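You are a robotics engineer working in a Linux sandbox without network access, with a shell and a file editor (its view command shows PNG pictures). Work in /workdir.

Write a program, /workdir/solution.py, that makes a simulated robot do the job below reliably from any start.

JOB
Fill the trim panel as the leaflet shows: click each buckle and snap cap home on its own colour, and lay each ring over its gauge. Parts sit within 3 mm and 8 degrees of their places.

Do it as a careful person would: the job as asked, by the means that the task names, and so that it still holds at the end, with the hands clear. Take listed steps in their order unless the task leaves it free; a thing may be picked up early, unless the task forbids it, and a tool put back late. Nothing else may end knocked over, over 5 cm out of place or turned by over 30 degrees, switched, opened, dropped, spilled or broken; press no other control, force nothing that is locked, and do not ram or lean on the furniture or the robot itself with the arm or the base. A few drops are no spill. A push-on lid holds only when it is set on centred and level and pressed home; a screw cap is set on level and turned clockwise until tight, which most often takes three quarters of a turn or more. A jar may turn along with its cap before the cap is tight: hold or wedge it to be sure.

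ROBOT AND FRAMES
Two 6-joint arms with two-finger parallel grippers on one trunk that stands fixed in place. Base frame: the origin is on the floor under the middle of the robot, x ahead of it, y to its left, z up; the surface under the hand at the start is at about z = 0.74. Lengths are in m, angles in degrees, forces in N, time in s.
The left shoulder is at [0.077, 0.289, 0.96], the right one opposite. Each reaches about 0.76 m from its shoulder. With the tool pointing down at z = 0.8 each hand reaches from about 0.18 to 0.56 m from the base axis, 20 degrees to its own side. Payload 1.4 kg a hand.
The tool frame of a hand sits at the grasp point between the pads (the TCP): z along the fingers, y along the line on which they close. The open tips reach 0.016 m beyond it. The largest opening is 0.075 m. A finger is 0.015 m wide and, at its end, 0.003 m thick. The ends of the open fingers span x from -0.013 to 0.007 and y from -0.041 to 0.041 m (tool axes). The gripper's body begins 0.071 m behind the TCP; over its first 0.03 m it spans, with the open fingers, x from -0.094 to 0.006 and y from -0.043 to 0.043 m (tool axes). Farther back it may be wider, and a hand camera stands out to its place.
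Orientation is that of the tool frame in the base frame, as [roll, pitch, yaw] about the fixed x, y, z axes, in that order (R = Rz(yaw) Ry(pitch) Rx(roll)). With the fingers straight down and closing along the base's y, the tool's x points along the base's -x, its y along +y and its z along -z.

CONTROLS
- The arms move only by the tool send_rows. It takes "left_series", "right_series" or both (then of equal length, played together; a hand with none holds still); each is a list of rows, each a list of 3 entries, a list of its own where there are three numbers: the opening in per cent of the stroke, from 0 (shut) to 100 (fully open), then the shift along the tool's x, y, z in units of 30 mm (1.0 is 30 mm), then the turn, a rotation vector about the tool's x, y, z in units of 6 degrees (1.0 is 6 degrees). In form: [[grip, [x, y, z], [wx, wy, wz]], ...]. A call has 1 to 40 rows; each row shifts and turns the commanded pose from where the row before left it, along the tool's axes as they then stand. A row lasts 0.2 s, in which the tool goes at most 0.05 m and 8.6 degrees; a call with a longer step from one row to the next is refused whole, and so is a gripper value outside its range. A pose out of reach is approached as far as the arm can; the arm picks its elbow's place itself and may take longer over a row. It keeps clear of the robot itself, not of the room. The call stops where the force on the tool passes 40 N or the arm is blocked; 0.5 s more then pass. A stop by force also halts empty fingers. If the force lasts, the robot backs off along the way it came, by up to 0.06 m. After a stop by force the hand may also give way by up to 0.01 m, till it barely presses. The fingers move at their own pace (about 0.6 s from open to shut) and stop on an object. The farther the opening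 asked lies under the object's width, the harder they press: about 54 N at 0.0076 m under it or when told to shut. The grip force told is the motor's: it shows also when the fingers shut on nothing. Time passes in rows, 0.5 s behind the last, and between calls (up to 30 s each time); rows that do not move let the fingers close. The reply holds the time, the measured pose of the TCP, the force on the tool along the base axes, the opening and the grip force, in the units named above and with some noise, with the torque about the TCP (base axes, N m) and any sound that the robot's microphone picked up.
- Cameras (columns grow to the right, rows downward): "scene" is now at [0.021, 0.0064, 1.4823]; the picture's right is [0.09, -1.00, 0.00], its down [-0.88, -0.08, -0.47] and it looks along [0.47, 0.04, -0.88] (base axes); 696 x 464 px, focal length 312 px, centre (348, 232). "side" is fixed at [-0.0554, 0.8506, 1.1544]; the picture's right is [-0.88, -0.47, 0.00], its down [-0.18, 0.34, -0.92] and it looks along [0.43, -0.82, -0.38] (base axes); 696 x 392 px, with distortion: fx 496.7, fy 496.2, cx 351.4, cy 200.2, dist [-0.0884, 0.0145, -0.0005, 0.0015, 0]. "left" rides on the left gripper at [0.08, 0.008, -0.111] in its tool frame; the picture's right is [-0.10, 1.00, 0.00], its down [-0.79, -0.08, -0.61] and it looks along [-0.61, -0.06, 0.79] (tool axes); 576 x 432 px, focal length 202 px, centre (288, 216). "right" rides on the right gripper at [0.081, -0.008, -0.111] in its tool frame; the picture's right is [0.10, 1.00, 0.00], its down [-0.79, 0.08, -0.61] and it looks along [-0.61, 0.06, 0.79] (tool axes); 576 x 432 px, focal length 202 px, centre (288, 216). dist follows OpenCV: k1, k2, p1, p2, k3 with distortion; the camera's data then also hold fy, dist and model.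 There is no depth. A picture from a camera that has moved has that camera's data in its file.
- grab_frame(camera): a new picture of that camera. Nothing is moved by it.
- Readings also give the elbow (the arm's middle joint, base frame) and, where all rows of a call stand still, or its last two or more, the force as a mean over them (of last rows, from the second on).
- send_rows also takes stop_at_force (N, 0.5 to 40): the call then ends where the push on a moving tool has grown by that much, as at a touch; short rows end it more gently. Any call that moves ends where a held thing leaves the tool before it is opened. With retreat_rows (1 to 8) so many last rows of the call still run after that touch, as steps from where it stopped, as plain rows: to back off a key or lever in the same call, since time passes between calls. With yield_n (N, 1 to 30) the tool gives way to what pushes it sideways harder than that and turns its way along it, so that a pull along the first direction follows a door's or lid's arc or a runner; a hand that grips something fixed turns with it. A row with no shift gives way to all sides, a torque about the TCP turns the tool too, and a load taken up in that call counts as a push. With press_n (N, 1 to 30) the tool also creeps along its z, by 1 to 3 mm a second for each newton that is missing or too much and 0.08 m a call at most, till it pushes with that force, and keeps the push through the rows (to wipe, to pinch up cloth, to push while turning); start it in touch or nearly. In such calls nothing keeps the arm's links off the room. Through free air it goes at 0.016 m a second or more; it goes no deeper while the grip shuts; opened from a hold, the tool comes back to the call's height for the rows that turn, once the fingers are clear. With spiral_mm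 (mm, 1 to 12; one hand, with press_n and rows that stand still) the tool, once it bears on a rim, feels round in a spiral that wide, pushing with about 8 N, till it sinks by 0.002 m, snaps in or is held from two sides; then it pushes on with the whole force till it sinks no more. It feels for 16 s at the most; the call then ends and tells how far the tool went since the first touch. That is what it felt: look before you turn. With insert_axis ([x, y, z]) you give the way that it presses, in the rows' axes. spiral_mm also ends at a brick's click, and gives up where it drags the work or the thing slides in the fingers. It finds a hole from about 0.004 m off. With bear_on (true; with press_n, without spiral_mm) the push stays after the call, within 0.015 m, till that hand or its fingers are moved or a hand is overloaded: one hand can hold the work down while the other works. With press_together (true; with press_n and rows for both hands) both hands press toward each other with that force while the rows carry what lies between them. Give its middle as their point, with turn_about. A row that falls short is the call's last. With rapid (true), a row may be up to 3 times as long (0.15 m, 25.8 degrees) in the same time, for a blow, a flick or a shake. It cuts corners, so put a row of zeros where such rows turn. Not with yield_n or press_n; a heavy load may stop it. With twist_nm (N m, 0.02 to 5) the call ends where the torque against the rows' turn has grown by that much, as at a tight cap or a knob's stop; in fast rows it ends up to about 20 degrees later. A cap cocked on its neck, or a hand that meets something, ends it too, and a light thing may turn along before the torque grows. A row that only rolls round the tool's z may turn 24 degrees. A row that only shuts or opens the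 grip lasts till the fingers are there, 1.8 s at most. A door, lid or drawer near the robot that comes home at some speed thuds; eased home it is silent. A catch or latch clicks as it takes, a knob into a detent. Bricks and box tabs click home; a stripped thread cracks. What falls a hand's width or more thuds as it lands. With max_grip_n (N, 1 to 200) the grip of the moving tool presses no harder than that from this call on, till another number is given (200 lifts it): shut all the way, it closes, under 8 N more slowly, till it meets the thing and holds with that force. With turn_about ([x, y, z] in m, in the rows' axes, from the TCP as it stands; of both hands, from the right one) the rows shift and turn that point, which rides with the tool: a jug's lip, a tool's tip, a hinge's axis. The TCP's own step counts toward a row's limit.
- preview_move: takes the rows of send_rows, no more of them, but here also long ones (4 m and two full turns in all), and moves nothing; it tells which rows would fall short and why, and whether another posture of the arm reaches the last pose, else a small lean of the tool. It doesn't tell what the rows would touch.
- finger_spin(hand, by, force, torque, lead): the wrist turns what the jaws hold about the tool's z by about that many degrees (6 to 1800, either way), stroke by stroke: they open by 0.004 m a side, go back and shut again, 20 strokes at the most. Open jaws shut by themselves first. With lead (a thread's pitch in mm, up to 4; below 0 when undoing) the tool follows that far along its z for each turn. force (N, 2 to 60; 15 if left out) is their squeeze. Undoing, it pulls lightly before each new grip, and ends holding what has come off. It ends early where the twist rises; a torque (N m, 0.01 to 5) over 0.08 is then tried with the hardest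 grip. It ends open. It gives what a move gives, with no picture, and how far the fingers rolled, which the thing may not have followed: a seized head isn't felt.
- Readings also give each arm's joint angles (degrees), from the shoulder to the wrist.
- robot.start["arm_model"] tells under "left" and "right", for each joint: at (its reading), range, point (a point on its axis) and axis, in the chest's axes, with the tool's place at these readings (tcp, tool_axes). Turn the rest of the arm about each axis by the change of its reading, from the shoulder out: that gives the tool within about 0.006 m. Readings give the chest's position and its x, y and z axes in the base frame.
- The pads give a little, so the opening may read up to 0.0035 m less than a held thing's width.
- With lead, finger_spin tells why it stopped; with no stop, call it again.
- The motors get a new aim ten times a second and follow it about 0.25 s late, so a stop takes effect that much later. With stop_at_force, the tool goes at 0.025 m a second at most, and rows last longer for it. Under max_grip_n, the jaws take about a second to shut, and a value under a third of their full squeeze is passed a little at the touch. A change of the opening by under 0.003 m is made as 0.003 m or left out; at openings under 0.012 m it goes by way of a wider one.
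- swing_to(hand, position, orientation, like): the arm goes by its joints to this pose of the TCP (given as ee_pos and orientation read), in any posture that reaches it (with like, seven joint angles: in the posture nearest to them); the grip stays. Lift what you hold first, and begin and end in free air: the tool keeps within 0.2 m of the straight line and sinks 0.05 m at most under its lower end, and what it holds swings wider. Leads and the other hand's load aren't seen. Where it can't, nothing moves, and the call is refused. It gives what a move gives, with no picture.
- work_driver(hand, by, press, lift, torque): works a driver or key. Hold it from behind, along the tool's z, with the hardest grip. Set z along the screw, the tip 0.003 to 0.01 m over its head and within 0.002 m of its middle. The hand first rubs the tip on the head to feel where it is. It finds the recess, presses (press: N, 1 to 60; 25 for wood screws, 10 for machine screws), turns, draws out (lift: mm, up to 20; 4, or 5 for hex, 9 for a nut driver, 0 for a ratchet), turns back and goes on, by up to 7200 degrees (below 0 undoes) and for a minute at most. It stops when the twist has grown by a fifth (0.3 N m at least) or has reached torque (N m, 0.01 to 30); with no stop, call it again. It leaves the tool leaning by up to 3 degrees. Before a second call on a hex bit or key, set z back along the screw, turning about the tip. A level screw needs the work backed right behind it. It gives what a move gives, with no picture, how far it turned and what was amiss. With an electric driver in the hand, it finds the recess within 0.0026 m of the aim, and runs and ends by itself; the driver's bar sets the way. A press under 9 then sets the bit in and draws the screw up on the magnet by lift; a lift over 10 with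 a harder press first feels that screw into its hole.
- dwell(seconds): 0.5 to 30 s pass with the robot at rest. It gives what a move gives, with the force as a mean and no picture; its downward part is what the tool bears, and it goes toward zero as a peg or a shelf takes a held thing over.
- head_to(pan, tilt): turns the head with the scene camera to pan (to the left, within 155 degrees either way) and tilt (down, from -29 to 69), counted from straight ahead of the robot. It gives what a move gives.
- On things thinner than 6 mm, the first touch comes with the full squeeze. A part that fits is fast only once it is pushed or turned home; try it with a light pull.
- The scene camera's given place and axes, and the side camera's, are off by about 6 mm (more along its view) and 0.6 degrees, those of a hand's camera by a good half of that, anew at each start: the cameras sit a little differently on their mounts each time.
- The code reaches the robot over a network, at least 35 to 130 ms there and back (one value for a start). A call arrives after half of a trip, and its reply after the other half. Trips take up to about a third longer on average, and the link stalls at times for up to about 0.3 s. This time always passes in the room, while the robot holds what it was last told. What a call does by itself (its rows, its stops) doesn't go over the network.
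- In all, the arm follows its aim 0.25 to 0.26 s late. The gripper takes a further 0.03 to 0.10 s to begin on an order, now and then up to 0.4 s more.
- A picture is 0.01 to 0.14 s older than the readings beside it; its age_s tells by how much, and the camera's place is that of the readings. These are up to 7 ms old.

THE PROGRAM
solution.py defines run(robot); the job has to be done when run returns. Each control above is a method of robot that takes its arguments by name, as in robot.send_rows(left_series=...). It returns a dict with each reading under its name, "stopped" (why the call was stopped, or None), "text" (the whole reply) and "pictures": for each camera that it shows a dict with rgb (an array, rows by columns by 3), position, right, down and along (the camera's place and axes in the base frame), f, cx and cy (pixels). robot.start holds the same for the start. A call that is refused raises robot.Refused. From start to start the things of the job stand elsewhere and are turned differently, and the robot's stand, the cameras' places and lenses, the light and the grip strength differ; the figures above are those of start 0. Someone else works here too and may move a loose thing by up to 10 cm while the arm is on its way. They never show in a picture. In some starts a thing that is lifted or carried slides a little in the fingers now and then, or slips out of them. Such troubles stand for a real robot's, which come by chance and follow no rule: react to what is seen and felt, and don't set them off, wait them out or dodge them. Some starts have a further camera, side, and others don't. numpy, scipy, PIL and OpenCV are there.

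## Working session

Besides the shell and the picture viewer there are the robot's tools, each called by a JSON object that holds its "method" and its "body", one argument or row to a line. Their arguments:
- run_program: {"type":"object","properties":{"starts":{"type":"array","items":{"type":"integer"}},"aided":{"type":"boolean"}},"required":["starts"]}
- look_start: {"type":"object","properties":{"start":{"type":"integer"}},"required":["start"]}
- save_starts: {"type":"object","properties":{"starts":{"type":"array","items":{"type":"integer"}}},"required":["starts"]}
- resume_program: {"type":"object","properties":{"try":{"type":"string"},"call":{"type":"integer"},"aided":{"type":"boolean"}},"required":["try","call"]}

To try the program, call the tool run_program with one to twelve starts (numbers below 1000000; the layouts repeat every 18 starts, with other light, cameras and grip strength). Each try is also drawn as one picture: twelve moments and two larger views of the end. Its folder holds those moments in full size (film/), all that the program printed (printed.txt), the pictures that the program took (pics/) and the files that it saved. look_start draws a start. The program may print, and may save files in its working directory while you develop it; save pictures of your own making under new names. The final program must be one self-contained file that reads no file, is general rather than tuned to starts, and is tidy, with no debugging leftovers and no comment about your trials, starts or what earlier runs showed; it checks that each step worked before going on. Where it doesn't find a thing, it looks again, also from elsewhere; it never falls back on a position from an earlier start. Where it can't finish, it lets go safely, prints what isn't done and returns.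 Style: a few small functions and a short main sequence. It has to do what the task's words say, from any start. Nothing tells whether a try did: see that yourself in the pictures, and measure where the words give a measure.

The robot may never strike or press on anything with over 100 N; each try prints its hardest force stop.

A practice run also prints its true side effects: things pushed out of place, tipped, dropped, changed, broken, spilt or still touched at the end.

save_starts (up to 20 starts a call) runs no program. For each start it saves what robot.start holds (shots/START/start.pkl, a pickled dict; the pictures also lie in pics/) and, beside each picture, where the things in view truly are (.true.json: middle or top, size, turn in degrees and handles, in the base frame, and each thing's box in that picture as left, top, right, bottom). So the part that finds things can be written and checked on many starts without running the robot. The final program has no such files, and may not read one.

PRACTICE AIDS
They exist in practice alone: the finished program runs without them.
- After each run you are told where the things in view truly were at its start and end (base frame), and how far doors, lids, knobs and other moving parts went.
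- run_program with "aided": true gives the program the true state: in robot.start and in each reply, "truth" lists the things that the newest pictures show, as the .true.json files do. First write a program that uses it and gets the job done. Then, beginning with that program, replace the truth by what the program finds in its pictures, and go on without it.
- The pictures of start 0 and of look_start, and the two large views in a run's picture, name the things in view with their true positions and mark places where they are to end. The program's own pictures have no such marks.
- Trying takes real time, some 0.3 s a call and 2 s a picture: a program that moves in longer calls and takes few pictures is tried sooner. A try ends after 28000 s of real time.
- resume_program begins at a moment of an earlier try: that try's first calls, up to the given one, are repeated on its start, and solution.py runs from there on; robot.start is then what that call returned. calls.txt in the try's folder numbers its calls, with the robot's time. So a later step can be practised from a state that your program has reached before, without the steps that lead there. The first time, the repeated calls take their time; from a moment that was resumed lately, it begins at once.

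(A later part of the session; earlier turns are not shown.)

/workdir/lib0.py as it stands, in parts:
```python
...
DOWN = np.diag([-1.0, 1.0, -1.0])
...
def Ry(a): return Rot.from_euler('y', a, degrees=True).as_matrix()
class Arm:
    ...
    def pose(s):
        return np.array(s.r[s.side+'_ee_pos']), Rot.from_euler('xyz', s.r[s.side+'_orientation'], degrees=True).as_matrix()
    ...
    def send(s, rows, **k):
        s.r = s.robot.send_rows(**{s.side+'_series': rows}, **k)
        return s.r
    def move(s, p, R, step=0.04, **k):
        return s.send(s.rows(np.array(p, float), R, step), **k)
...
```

View /workdir/v/a.png

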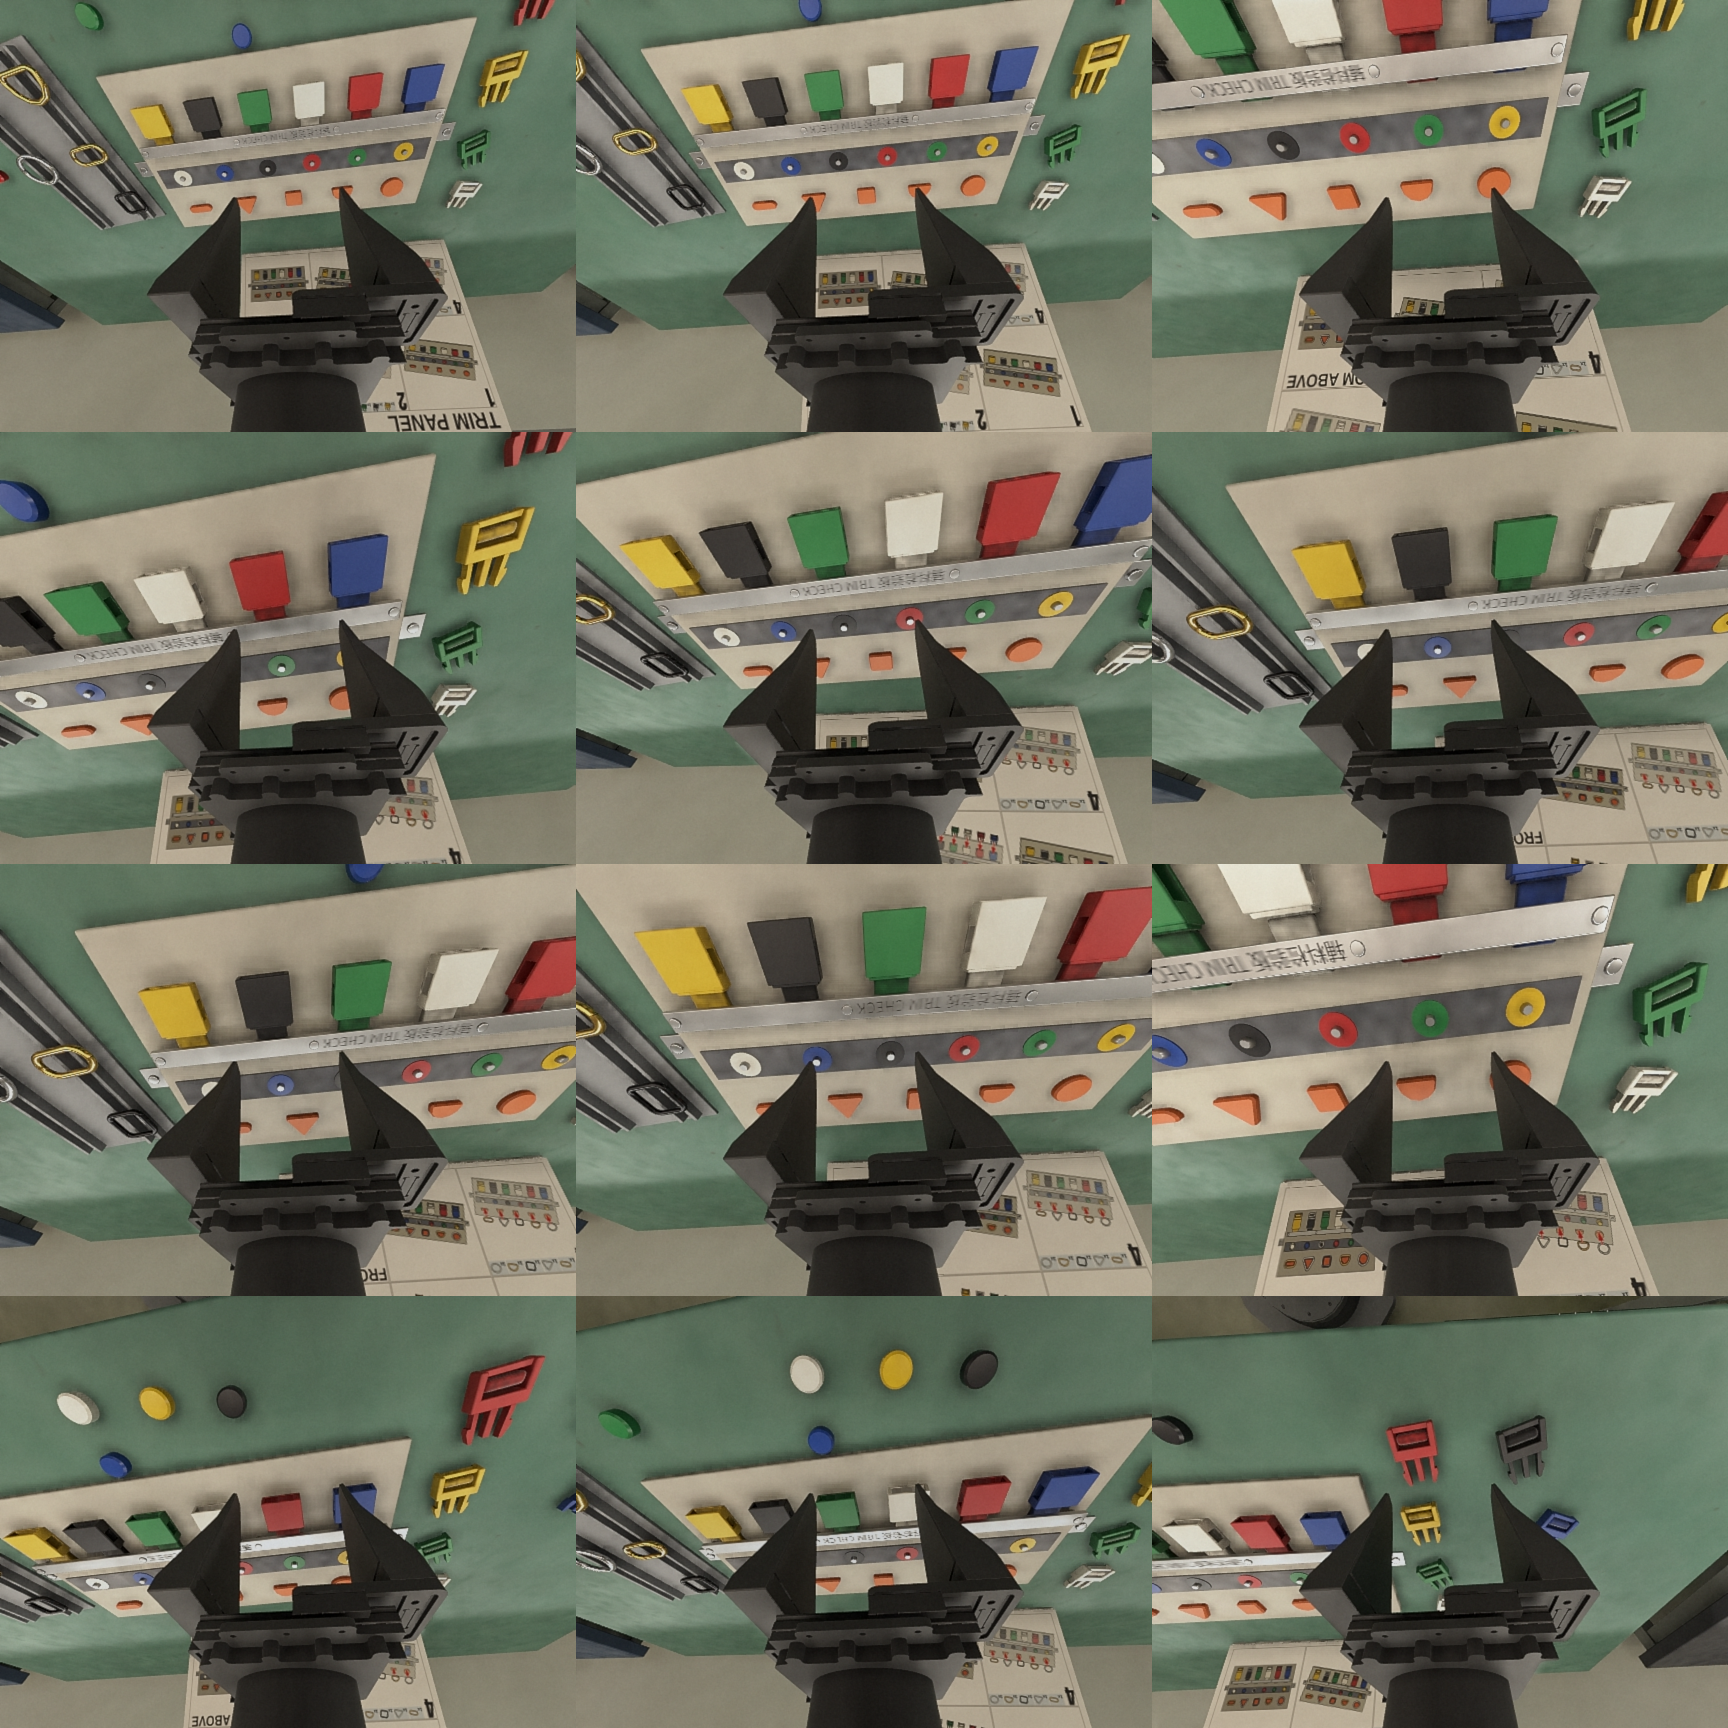

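```bash
cd /workdir; cat > e2.py <<'EOF'
def run(robot):
    L, Rr = Arm(robot,'left'), Arm(robot,'right')
    r=Rr.move([0.28,-0.42,0.96],DOWN)
    L.r=r
    r=L.move([0.40,0.3,0.85],DOWN)
    for tilt in (0,15,30,45,60):
        R=Ry(-tilt)@DOWN
        r=L.move([0.40+0.24*np.sin(np.radians(tilt)),0.3,0.90],R)
        p0,R0=L.pose()
        rows=[[100,(R0.T@np.array([0,0,0.76-p0[2]])/0.03).tolist(),[0,0,0]]]+[[100,(R0.T@np.array([0.01,0,0])/0.03).tolist(),[0,0,0]]]*25
        g=robot.preview_move(left_series=rows)
        print(tilt,p0,g['text'][:1500], list(g))
    R=Ry(-30)@DOWN
    r=L.move([0.55,0.3,0.86],R)
    for i in range(12):
        p0,R0=L.pose()
        r=L.send([[100,(R0.T@np.array([0.02,0,0])/0.03).tolist(),[0,0,0]]])
        print(r['left_ee_pos'],r['left_orientation'],r['left_joint angles'],r['stopped'],r['text'].split('time_s')[0])
    print(r['text'])
    r=L.move([0.55,0.3,0.86],R)
    for x in (0.66,0.68,0.69,0.70,0.71,0.72):
        try:
            r=robot.swing_to(hand='left',position=[x,0.3,0.82],orientation=Rot.from_matrix(R).as_euler('xyz',degrees=True).tolist())
            print(x,r['left_ee_pos'],r['left_orientation'],r['left_joint angles'],r['stopped'],r['text'].split('time_s')[0])
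        except robot.Refused as e: print(x,e)
EOF
cat lib0.py e2.py > solution.py
```

```text
(no output)
```

{"method": "run_program", "body": {
  "starts": [13],
  "aided": true
}}

```text
start 13: the program ran to its end; ended at 24 s after 32 calls; force stops 4, the hardest at 40 N; side effects: none; picture: runs/005_start13/film.png
truly, at the start (base frame, m): round ring middle [0.641, -0.458, 0.757], turned -91.0 degrees; d-shaped ring middle [0.56, -0.368, 0.757], turned -91.0 degrees; square ring middle [0.725, -0.371, 0.757], turned -91.0 degrees; triangle ring middle [0.562, -0.456, 0.757], turned -91.0 degrees; oval ring middle [0.642, -0.37, 0.757], turned -91.0 degrees; buckle tongue middle [0.546, 0.346, 0.746], turned -101.0 degrees; buckle tongue middle [0.448, 0.246, 0.746], turned -100.0 degrees; buckle tongue middle [0.724, 0.191, 0.746], turned -100.0 degrees; buckle tongue middle [0.627, 0.361, 0.746], turned -85.0 degrees; buckle tongue middle [0.431, 0.352, 0.746], turned -87.0 degrees; buckle tongue middle [0.612, 0.234, 0.746], turned -100.0 degrees; snap cap middle [0.455, -0.344, 0.745], turned 48.0 degrees; snap cap middle [0.397, -0.103, 0.745], turned 92.0 degrees; snap cap middle [0.758, -0.124, 0.745], turned -60.0 degrees; snap cap middle [0.545, -0.29, 0.745], turned 156.0 degrees; snap cap middle [0.435, -0.24, 0.745], turned 73.0 degrees
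truly, at the end (base frame, m): round ring middle [0.641, -0.458, 0.757], turned -91.0 degrees; d-shaped ring middle [0.56, -0.368, 0.757], turned -91.0 degrees; square ring middle [0.725, -0.371, 0.757], turned -91.0 degrees; triangle ring middle [0.562, -0.456, 0.757], turned -91.0 degrees; oval ring middle [0.642, -0.37, 0.757], turned -91.0 degrees; buckle tongue middle [0.546, 0.346, 0.746], turned -101.0 degrees; buckle tongue middle [0.448, 0.246, 0.746], turned -100.0 degrees; buckle tongue middle [0.724, 0.191, 0.746], turned -100.0 degrees; buckle tongue middle [0.627, 0.364, 0.746], turned -91.0 degrees; buckle tongue middle [0.431, 0.352, 0.746], turned -87.0 degrees; buckle tongue middle [0.612, 0.234, 0.746], turned -100.0 degrees; snap cap middle [0.455, -0.344, 0.745], turned 48.0 degrees; snap cap middle [0.397, -0.103, 0.745], turned 92.0 degrees; snap cap middle [0.758, -0.124, 0.745], turned -60.0 degrees; snap cap middle [0.545, -0.29, 0.745], turned 156.0 degrees; snap cap middle [0.435, -0.24, 0.745], turned 73.0 degrees
 0.0, 22.3, 55.4, 89.6, -0.3] None 
[0.6428, 0.2999, 0.8084] [-179.7, 23.7, 179.8] [-0.1, 74.7, 0.0, 25.4, 56.2, 89.6, -0.2] stopped in row 1 (left hand): the force on the tool passed its limit at 40 N (the readings are from after the stop); the commanded pose is now the measured one 
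[0.6157, 0.3002, 0.7691] [-179.6, 16.3, 179.9] [-0.1, 77.8, 0.0, 26.8, 59.1, 89.5, -0.2] stopped in row 1 (left hand): the force on the tool passed its limit at 40 N (the readings are from after the stop); the commanded pose is now the measured one 
[0.6165, 0.301, 0.7759] [-179.6, 16.4, -180.0] [-0.2, 78.2, 0.0, 24.4, 60.9, 89.5, -0.2] stopped in row 1 (left hand): the force on the tool passed its limit at 40 N (the readings are from after the stop); the commanded pose is now the measured one 
[0.6046, 0.3008, 0.7618] [-179.6, 13.4, 180.0] [-0.2, 79.5, 0.0, 24.7, 62.4, 89.6, -0.2] stopped in row 1 (left hand): the force on the tool passed its limit at 40 N (the readings are from after the stop); the commanded pose is now the measured one 
time_s: 21.2
left_ee_pos: [0.6046, 0.3008, 0.7618]
left_orientation: [-179.6, 13.4, 180.0]
left_wrist_force: [0.3, -0.6, 0.7]
left_wrist_torque: [0.12, -0.05, 0.01]
left_width: 0.075
left_gripper_force: 0.1
left_joint angles: [-0.2, 79.5, 0.0, 24.7, 62.4, 89.6, -0.2]
left_elbow: [0.3401, 0.3011, 1.0081]
left hand out of reach, approached as far as the arm can: row 1 (row 1: the arm can't take that pose from this posture; short by 0.016 m and 0.0 degrees)
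right_ee_pos: [0.2819, -0.4215, 0.9674]
right_orientation: [-179.6, 0.5, 179.5]
right_wrist_force: [0.3, -0.5, 0.3]
right_wrist_torque: [0.0, 0.0, 0.0]
right_width: 0.075
right_gripper_force: 0.0
right_joint angles: [-24.6, 3.9, 0.0, 103.3, 72.2, 90.1, -24.0]
right_elbow: [0.0949, -0.316, 1.223]
left joints allow a turn about the tool's z of: [120.0, -120.0]
chest position: [0.0001, 0.0, 0.9602]
chest axes: [[1.0, 0.0, 0.0001], [0.0, 1.0, 0.0], [-0.0001, 0.0, 1.0]]
head pan, tilt: [-7.5, 48.5]
stops so far: 4, the hardest at 40 N
stopped in row 1 (left hand): the force on the tool passed its limit at 40 N (the readings are from after the stop); the commanded pose is now the measured one
0.66 [0.6633, 0.3001, 0.8248] [-179.9, 31.6, 179.8] [-0.1, 66.9, 0.0, 39.4, 42.1, 89.7, -0.3] None 
0.68 it found no way there; nothing moved
0.69 it found no way there; nothing moved
0.7 it found no way there; nothing moved
0.71 it found no way there; nothing moved
0.72 it found no way there; nothing moved
```

```bash
cd /workdir; cat runs/005_start13/printed.txt
```

```text
0 [0.4079 0.2993 0.8871] left hand would fall short: row 16, 17, 18, 19, 20, 21, 22, 23, 24, 25, 26 (row 16: the arm can't take that pose from this posture; short by 0.005 m and 0.0 degrees; no clear posture reaches the last pose from here) ['stopped', 'text', 'left hand would fall short', 'truth', 'pictures']
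15 [0.4491 0.3007 0.8994] left hand would fall short: row 16, 17, 18, 19, 20, 21, 22, 23, 24, 25, 26 (row 16: the arm can't take that pose from this posture; short by 0.006 m and 0.0 degrees; no clear posture reaches the last pose from here) ['stopped', 'text', 'left hand would fall short', 'truth', 'pictures']
30 [0.5256 0.3006 0.9062] left hand would fall short: row 17, 18, 19, 20, 21, 22, 23, 24, 25, 26 (row 17: the arm is stretched; short by 0.008 m and 0.0 degrees; no clear posture reaches the last pose from here) ['stopped', 'text', 'left hand would fall short', 'truth', 'pictures']
45 [0.5693 0.3009 0.9036] left hand would fall short: row 18, 19, 20, 21, 22, 23, 24, 25, 26 (row 18: the arm is stretched; short by 0.009 m and 0.0 degrees; no clear posture reaches the last pose from here) ['stopped', 'text', 'left hand would fall short', 'truth', 'pictures']
60 [0.6142 0.2984 0.9241] left hand would fall short: row 19, 20, 21, 22, 23, 24, 25, 26 (row 19: the arm is stretched; short by 0.01 m and 0.0 degrees; no clear posture reaches the last pose from here) ['stopped', 'text', 'left hand would fall short', 'truth', 'pictures']
[0.5745, 0.2988, 0.8556] [-179.7, 32.3, 179.7] [0.0, 38.8, 0.0, 84.3, 24.6, 89.6, -0.2] None 
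[0.5943, 0.2992, 0.8556] [-179.8, 32.4, 179.8] [0.0, 43.1, 0.0, 76.9, 27.6, 89.6, -0.2] None 
[0.6139, 0.2993, 0.8545] [-179.8, 32.5, 179.7] [0.0, 47.9, 0.0, 68.7, 30.9, 89.6, -0.2] None 
[0.6363, 0.2995, 0.8555] [-179.8, 32.9, 179.7] [0.0, 53.7, 0.0, 58.0, 35.4, 89.6, -0.3] None 
[0.6586, 0.2995, 0.8537] [-179.8, 33.1, 179.7] [0.0, 61.6, 0.0, 43.7, 41.7, 89.6, -0.3] None 
[0.6804, 0.2993, 0.8605] [-179.8, 34.6, 179.7] [0.0, 72.6, 0.0, 21.1, 51.7, 89.6, -0.3] None 
[0.6737, 0.2993, 0.8572] [-179.8, 32.8, 179.7] [0.0, 73.4, 0.0, 19.4, 54.4, 89.6, -0.3] None 
[0.6595, 0.2993, 0.8345] [-179.7, 28.5, 179.7] [0.0, 73.9, 0.0, 22.3, 55.4, 89.6, -0.3] None 
[0.6428, 0.2999, 0.8084] [-179.7, 23.7, 179.8] [-0.1, 74.7, 0.0, 25.4, 56.2, 89.6, -0.2] stopped in row 1 (left hand): the force on the tool passed its limit at 40 N (the readings are from after the stop); the commanded pose is now the measured one 
[0.6157, 0.3002, 0.7691] [-179.6, 16.3, 179.9] [-0.1, 77.8, 0.0, 26.8, 59.1, 89.5, -0.2] stopped in row 1 (left hand): the force on the tool passed its limit at 40 N (the readings are from after the stop); the commanded pose is now the measured one 
[0.6165, 0.301, 0.7759] [-179.6, 16.4, -180.0] [-0.2, 78.2, 0.0, 24.4, 60.9, 89.5, -0.2] stopped in row 1 (left hand): the force on the tool passed its limit at 40 N (the readings are from after the stop); the commanded pose is now the measured one 
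[0.6046, 0.3008, 0.7618] [-179.6, 13.4, 180.0] [-0.2, 79.5, 0.0, 24.7, 62.4, 89.6, -0.2] stopped in row 1 (left hand): the force on the tool passed its limit at 40 N (the readings are from after the stop); the commanded pose is now the measured one 
time_s: 21.2
left_ee_pos: [0.6046, 0.3008, 0.7618]
left_orientation: [-179.6, 13.4, 180.0]
left_wrist_force: [0.3, -0.6, 0.7]
left_wrist_torque: [0.12, -0.05, 0.01]
left_width: 0.075
left_gripper_force: 0.1
left_joint angles: [-0.2, 79.5, 0.0, 24.7, 62.4, 89.6, -0.2]
left_elbow: [0.3401, 0.3011, 1.0081]
left hand out of reach, approached as far as the arm can: row 1 (row 1: the arm can't take that pose from this posture; short by 0.016 m and 0.0 degrees)
right_ee_pos: [0.2819, -0.4215, 0.9674]
right_orientation: [-179.6, 0.5, 179.5]
right_wrist_force: [0.3, -0.5, 0.3]
right_wrist_torque: [0.0, 0.0, 0.0]
right_width: 0.075
right_gripper_force: 0.0
right_joint angles: [-24.6, 3.9, 0.0, 103.3, 72.2, 90.1, -24.0]
right_elbow: [0.0949, -0.316, 1.223]
left joints allow a turn about the tool's z of: [120.0, -120.0]
chest position: [0.0001, 0.0, 0.9602]
chest axes: [[1.0, 0.0, 0.0001], [0.0, 1.0, 0.0], [-0.0001, 0.0, 1.0]]
head pan, tilt: [-7.5, 48.5]
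stops so far: 4, the hardest at 40 N
stopped in row 1 (left hand): the force on the tool passed its limit at 40 N (the readings are from after the stop); the commanded pose is now the measured one
0.66 [0.6633, 0.3001, 0.8248] [-179.9, 31.6, 179.8] [-0.1, 66.9, 0.0, 39.4, 42.1, 89.7, -0.3] None 
0.68 it found no way there; nothing moved
0.69 it found no way there; nothing moved
0.7 it found no way there; nothing moved
0.71 it found no way there; nothing moved
0.72 it found no way there; nothing moved
```

```bash
cd /workdir; cat > z.py <<'EOF'
import cv2,sys,numpy as np
def crop(f,x0,y0,x1,y1,s,rot=False):
    im=cv2.imread(f)[y0:y1,x0:x1]
    im=cv2.resize(im,None,fx=s,fy=s,interpolation=cv2.INTER_CUBIC)
    return im
if __name__=='__main__':
    a=sys.argv
    cv2.imwrite(a[7] if len(a)>7 else 'v/a.png',crop(a[1],*map(int,a[2:6]),float(a[6])))
EOF
python3 z.py runs/004_start0/pics/014_left.png 0 0 576 330 3 v/a.png; python3 z.py runs/004_start0/pics/030_left.png 0 130 576 330 3 v/b.png; python3 z.py runs/004_start0/pics/025_left.png 0 0 576 300 3 v/c.png
```

```text
(no output)
```

View /workdir/v/a.png

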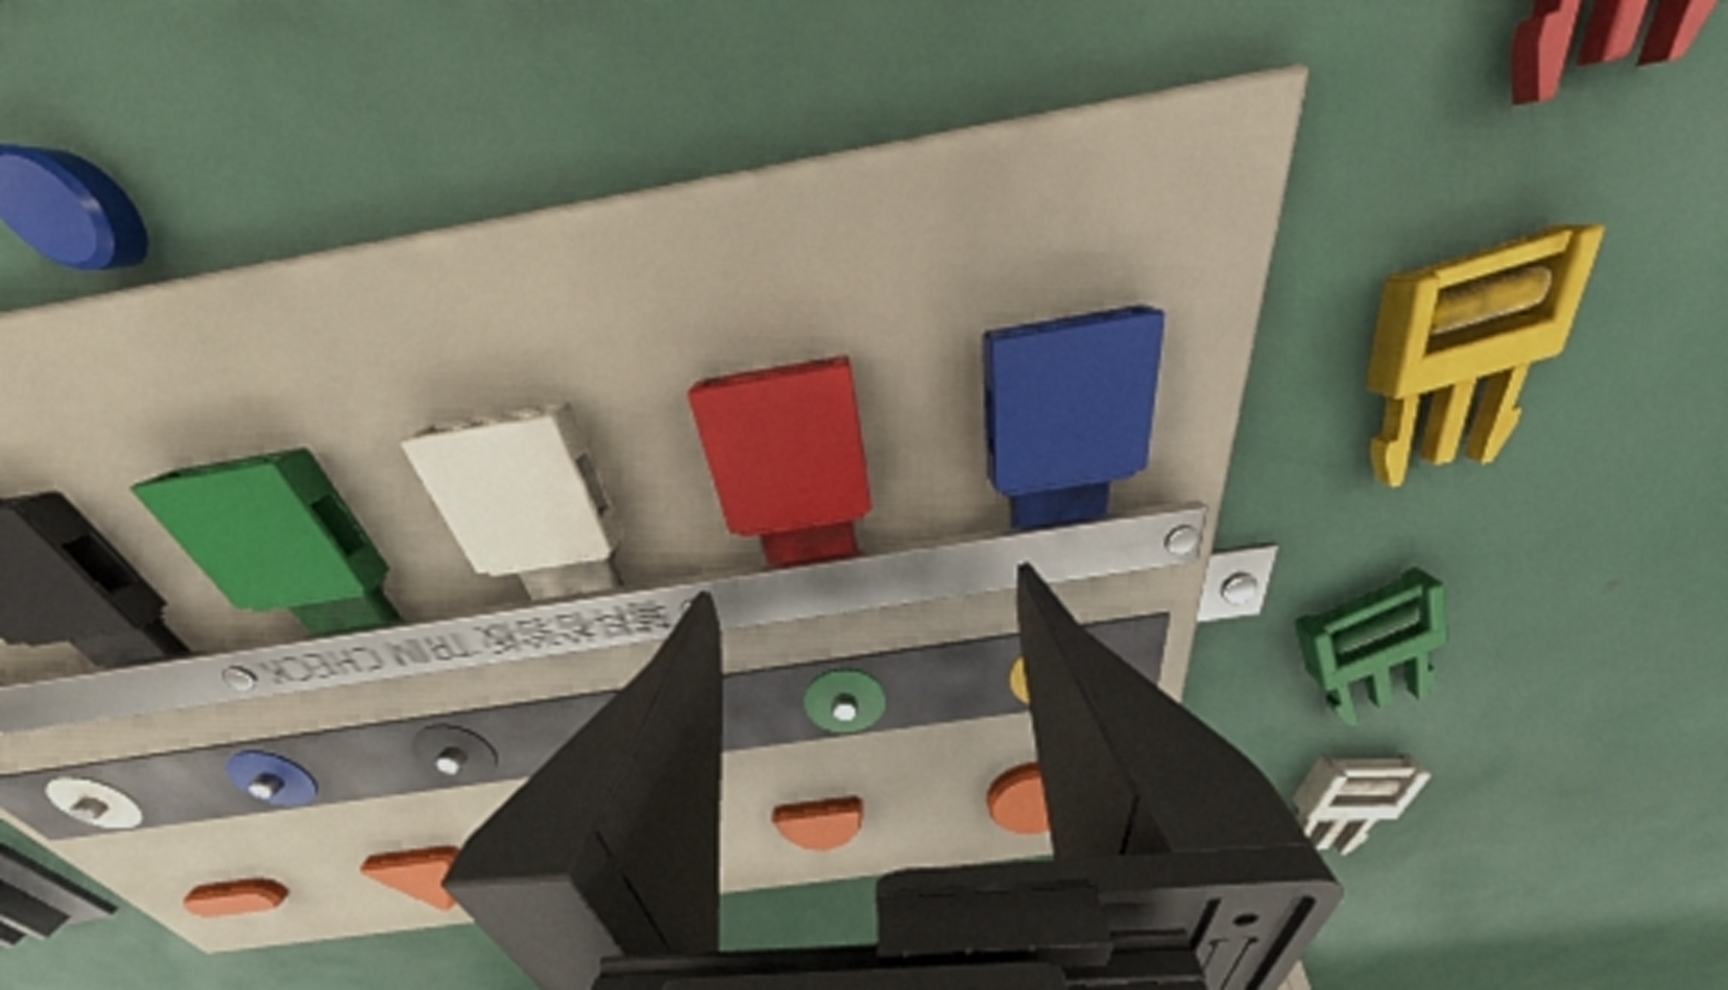

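View /workdir/v/b.png

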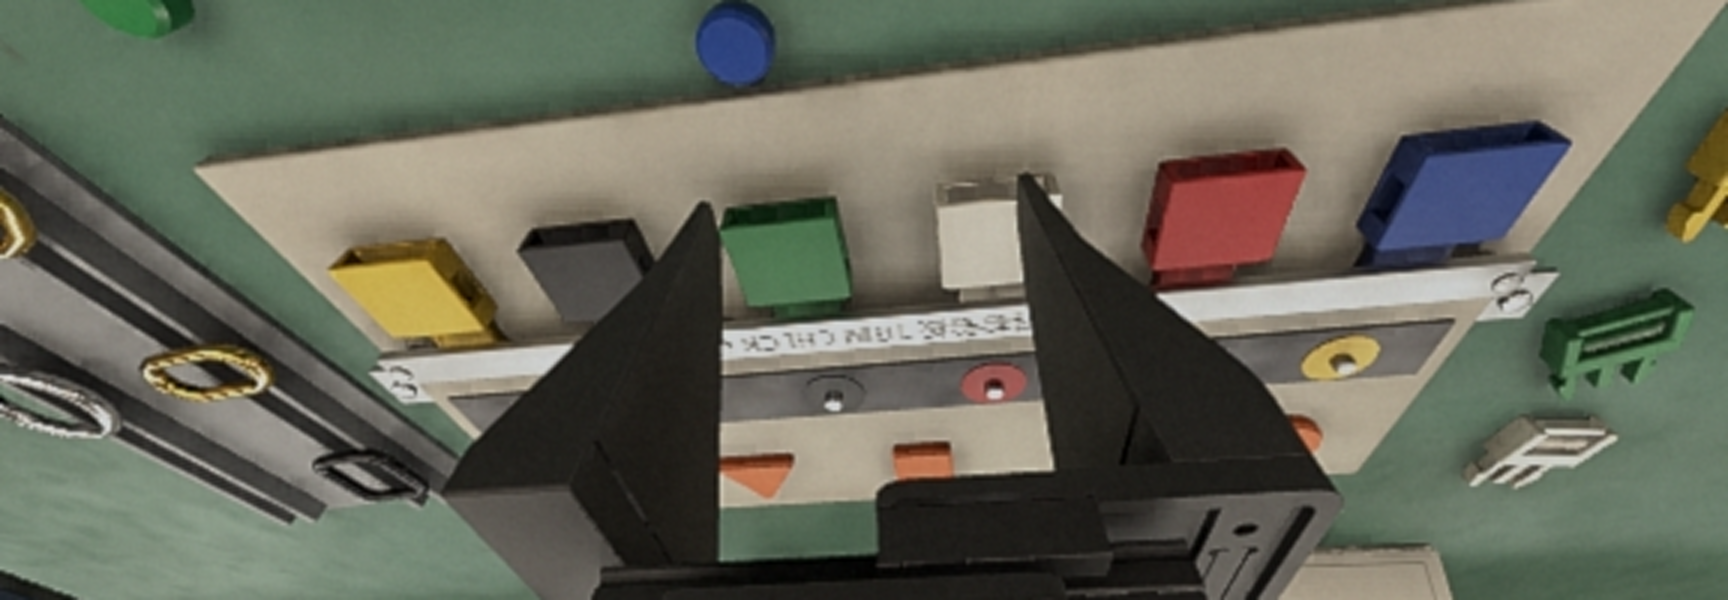

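View /workdir/v/c.png

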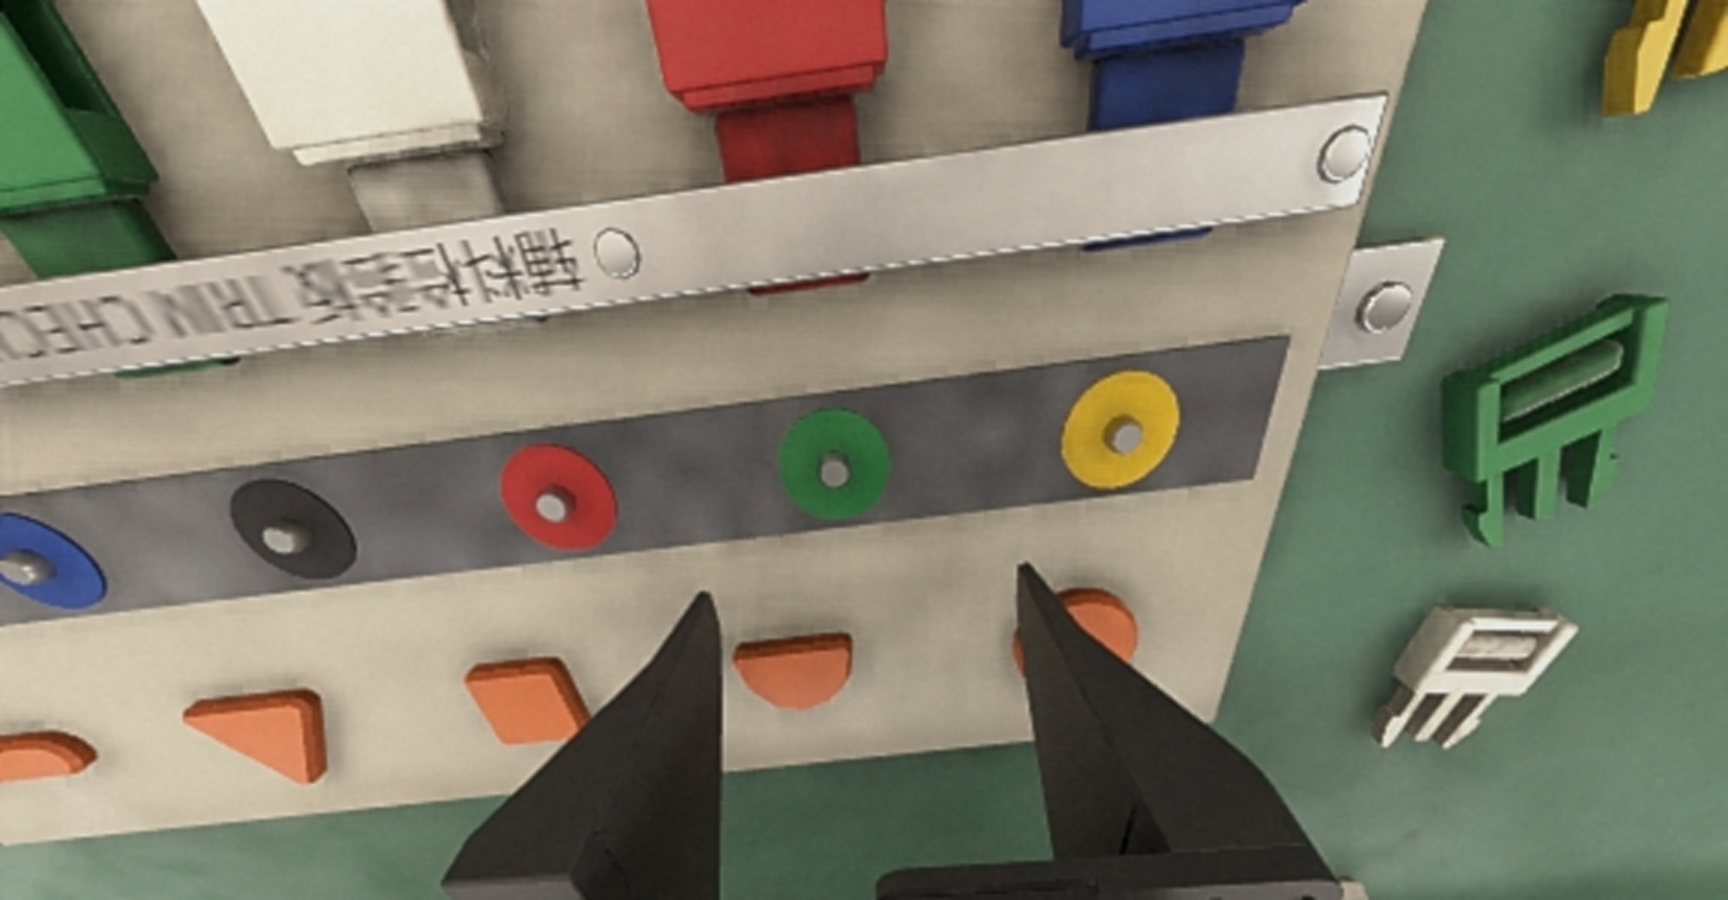

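```bash
cd /workdir; cat > rect.py <<'EOF'
import cv2,numpy as np,pickle,sys
def proj(p,P):
    R=np.array([p['right'],p['down'],p['along']]); q=(P-p['position'])@R.T
    return np.stack([p['f']*q[...,0]/q[...,2]+p['cx']-.5,p['f']*q[...,1]/q[...,2]+p['cy']-.5],-1)
def top(p,x0,x1,y0,y1,z,res):
    X,Y=np.meshgrid(np.arange(x1,x0,-res),np.arange(y1,y0,-res),indexing='ij')
    uv=proj(p,np.stack([X,Y,np.full_like(X,z)],-1)).astype(np.float32)
    im=cv2.remap(np.ascontiguousarray(p['rgb'][...,::-1]),uv[...,0],uv[...,1],cv2.INTER_CUBIC)
    return im
def grid(im,x0,x1,y0,y1,res,d=0.05):
    for x in np.arange(np.ceil(x0/d)*d,x1,d):
        r=int(round((x1-x)/res)); cv2.line(im,(0,r),(12,r),(0,0,255)); cv2.putText(im,'%.2f'%x,(14,r+4),0,.4,(0,0,255))
    for y in np.arange(np.ceil(y0/d)*d,y1,d):
        c=int(round((y1-y)/res)); cv2.line(im,(c,0),(c,12),(0,0,255)); cv2.putText(im,'%.2f'%y,(c-14,24),0,.4,(0,0,255))
    return im
if __name__=='__main__':
    out=[]
    for i in (13,9,15):
        s=pickle.load(open(f'shots/{i}/start.pkl','rb'))
        b=(0.38,0.82,-0.55,0.5)
        out.append(grid(top(s['scene'],*b,0.745,0.0008),*b,0.0008))
    cv2.imwrite('v/a.png',np.vstack(out))
EOF
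python3 rect.py
```

```text
Traceback (most recent call last):
  File "/workdir/rect.py", line 21, in <module>
    out.append(grid(top(s['scene'],*b,0.745,0.0008),*b,0.0008))
                        ~^^^^^^^^^
KeyError: 'scene'
```

View /workdir/v/a.png

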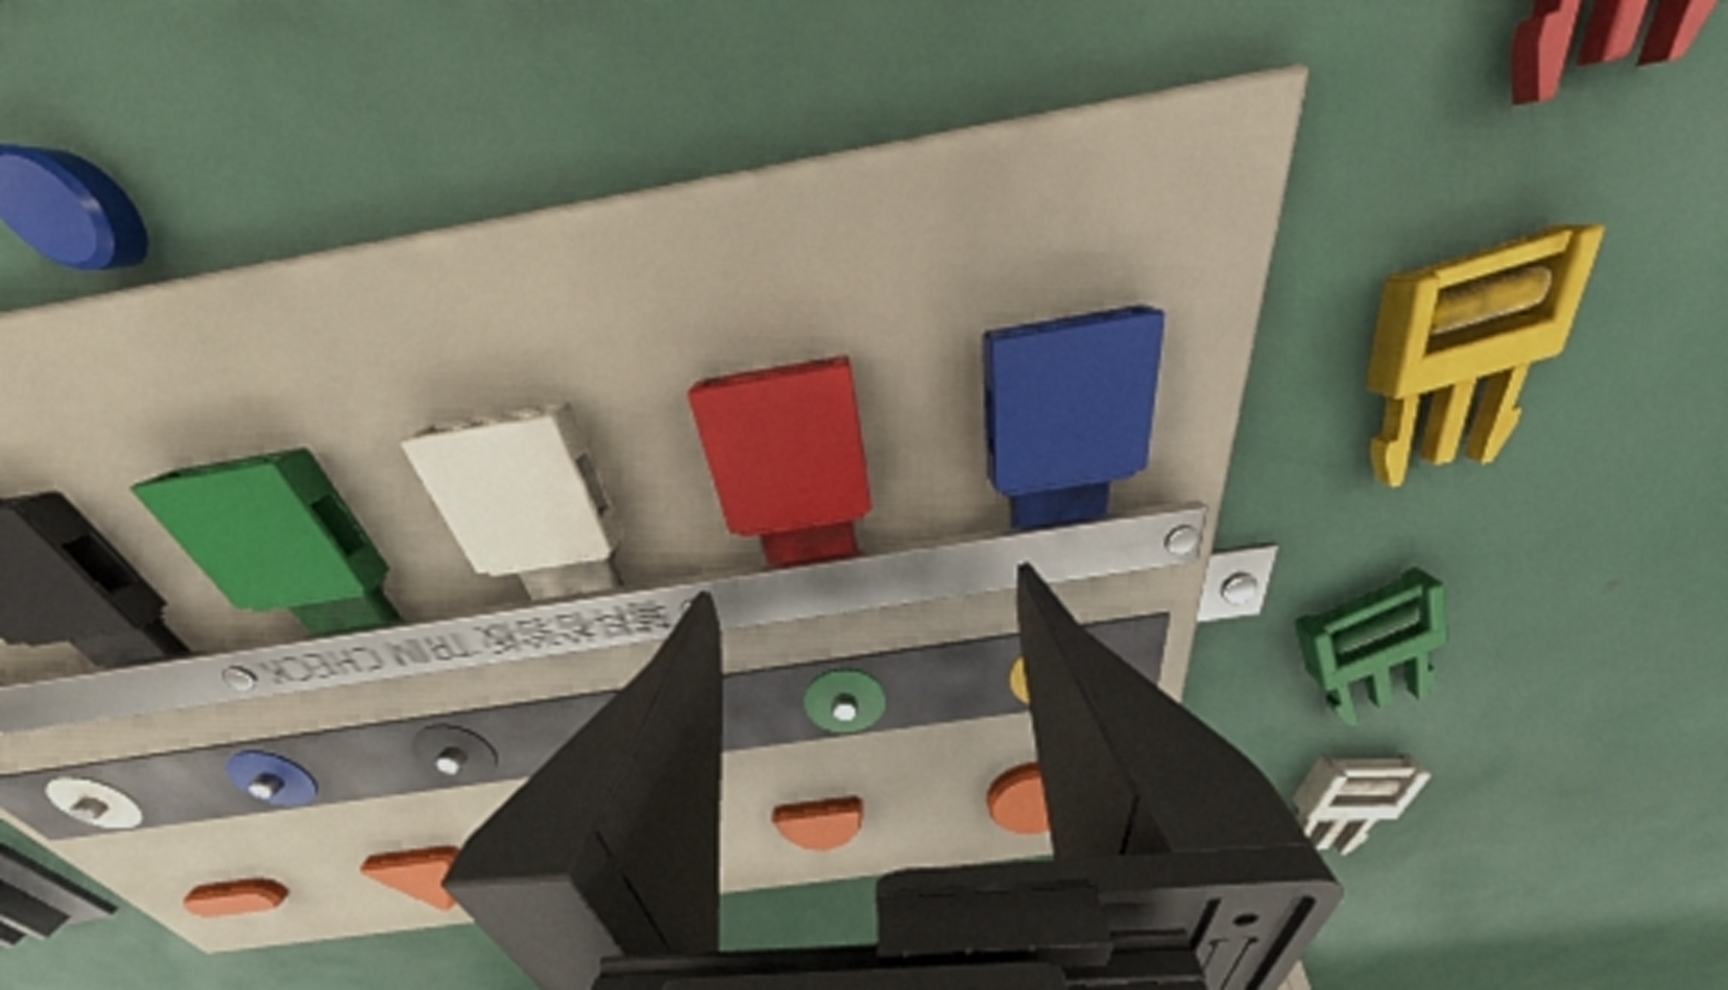

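```bash
cd /workdir; sed -i "s/s\['scene'\]/s['pictures']['scene']/" rect.py; python3 rect.py
```

```text
(no output)
```

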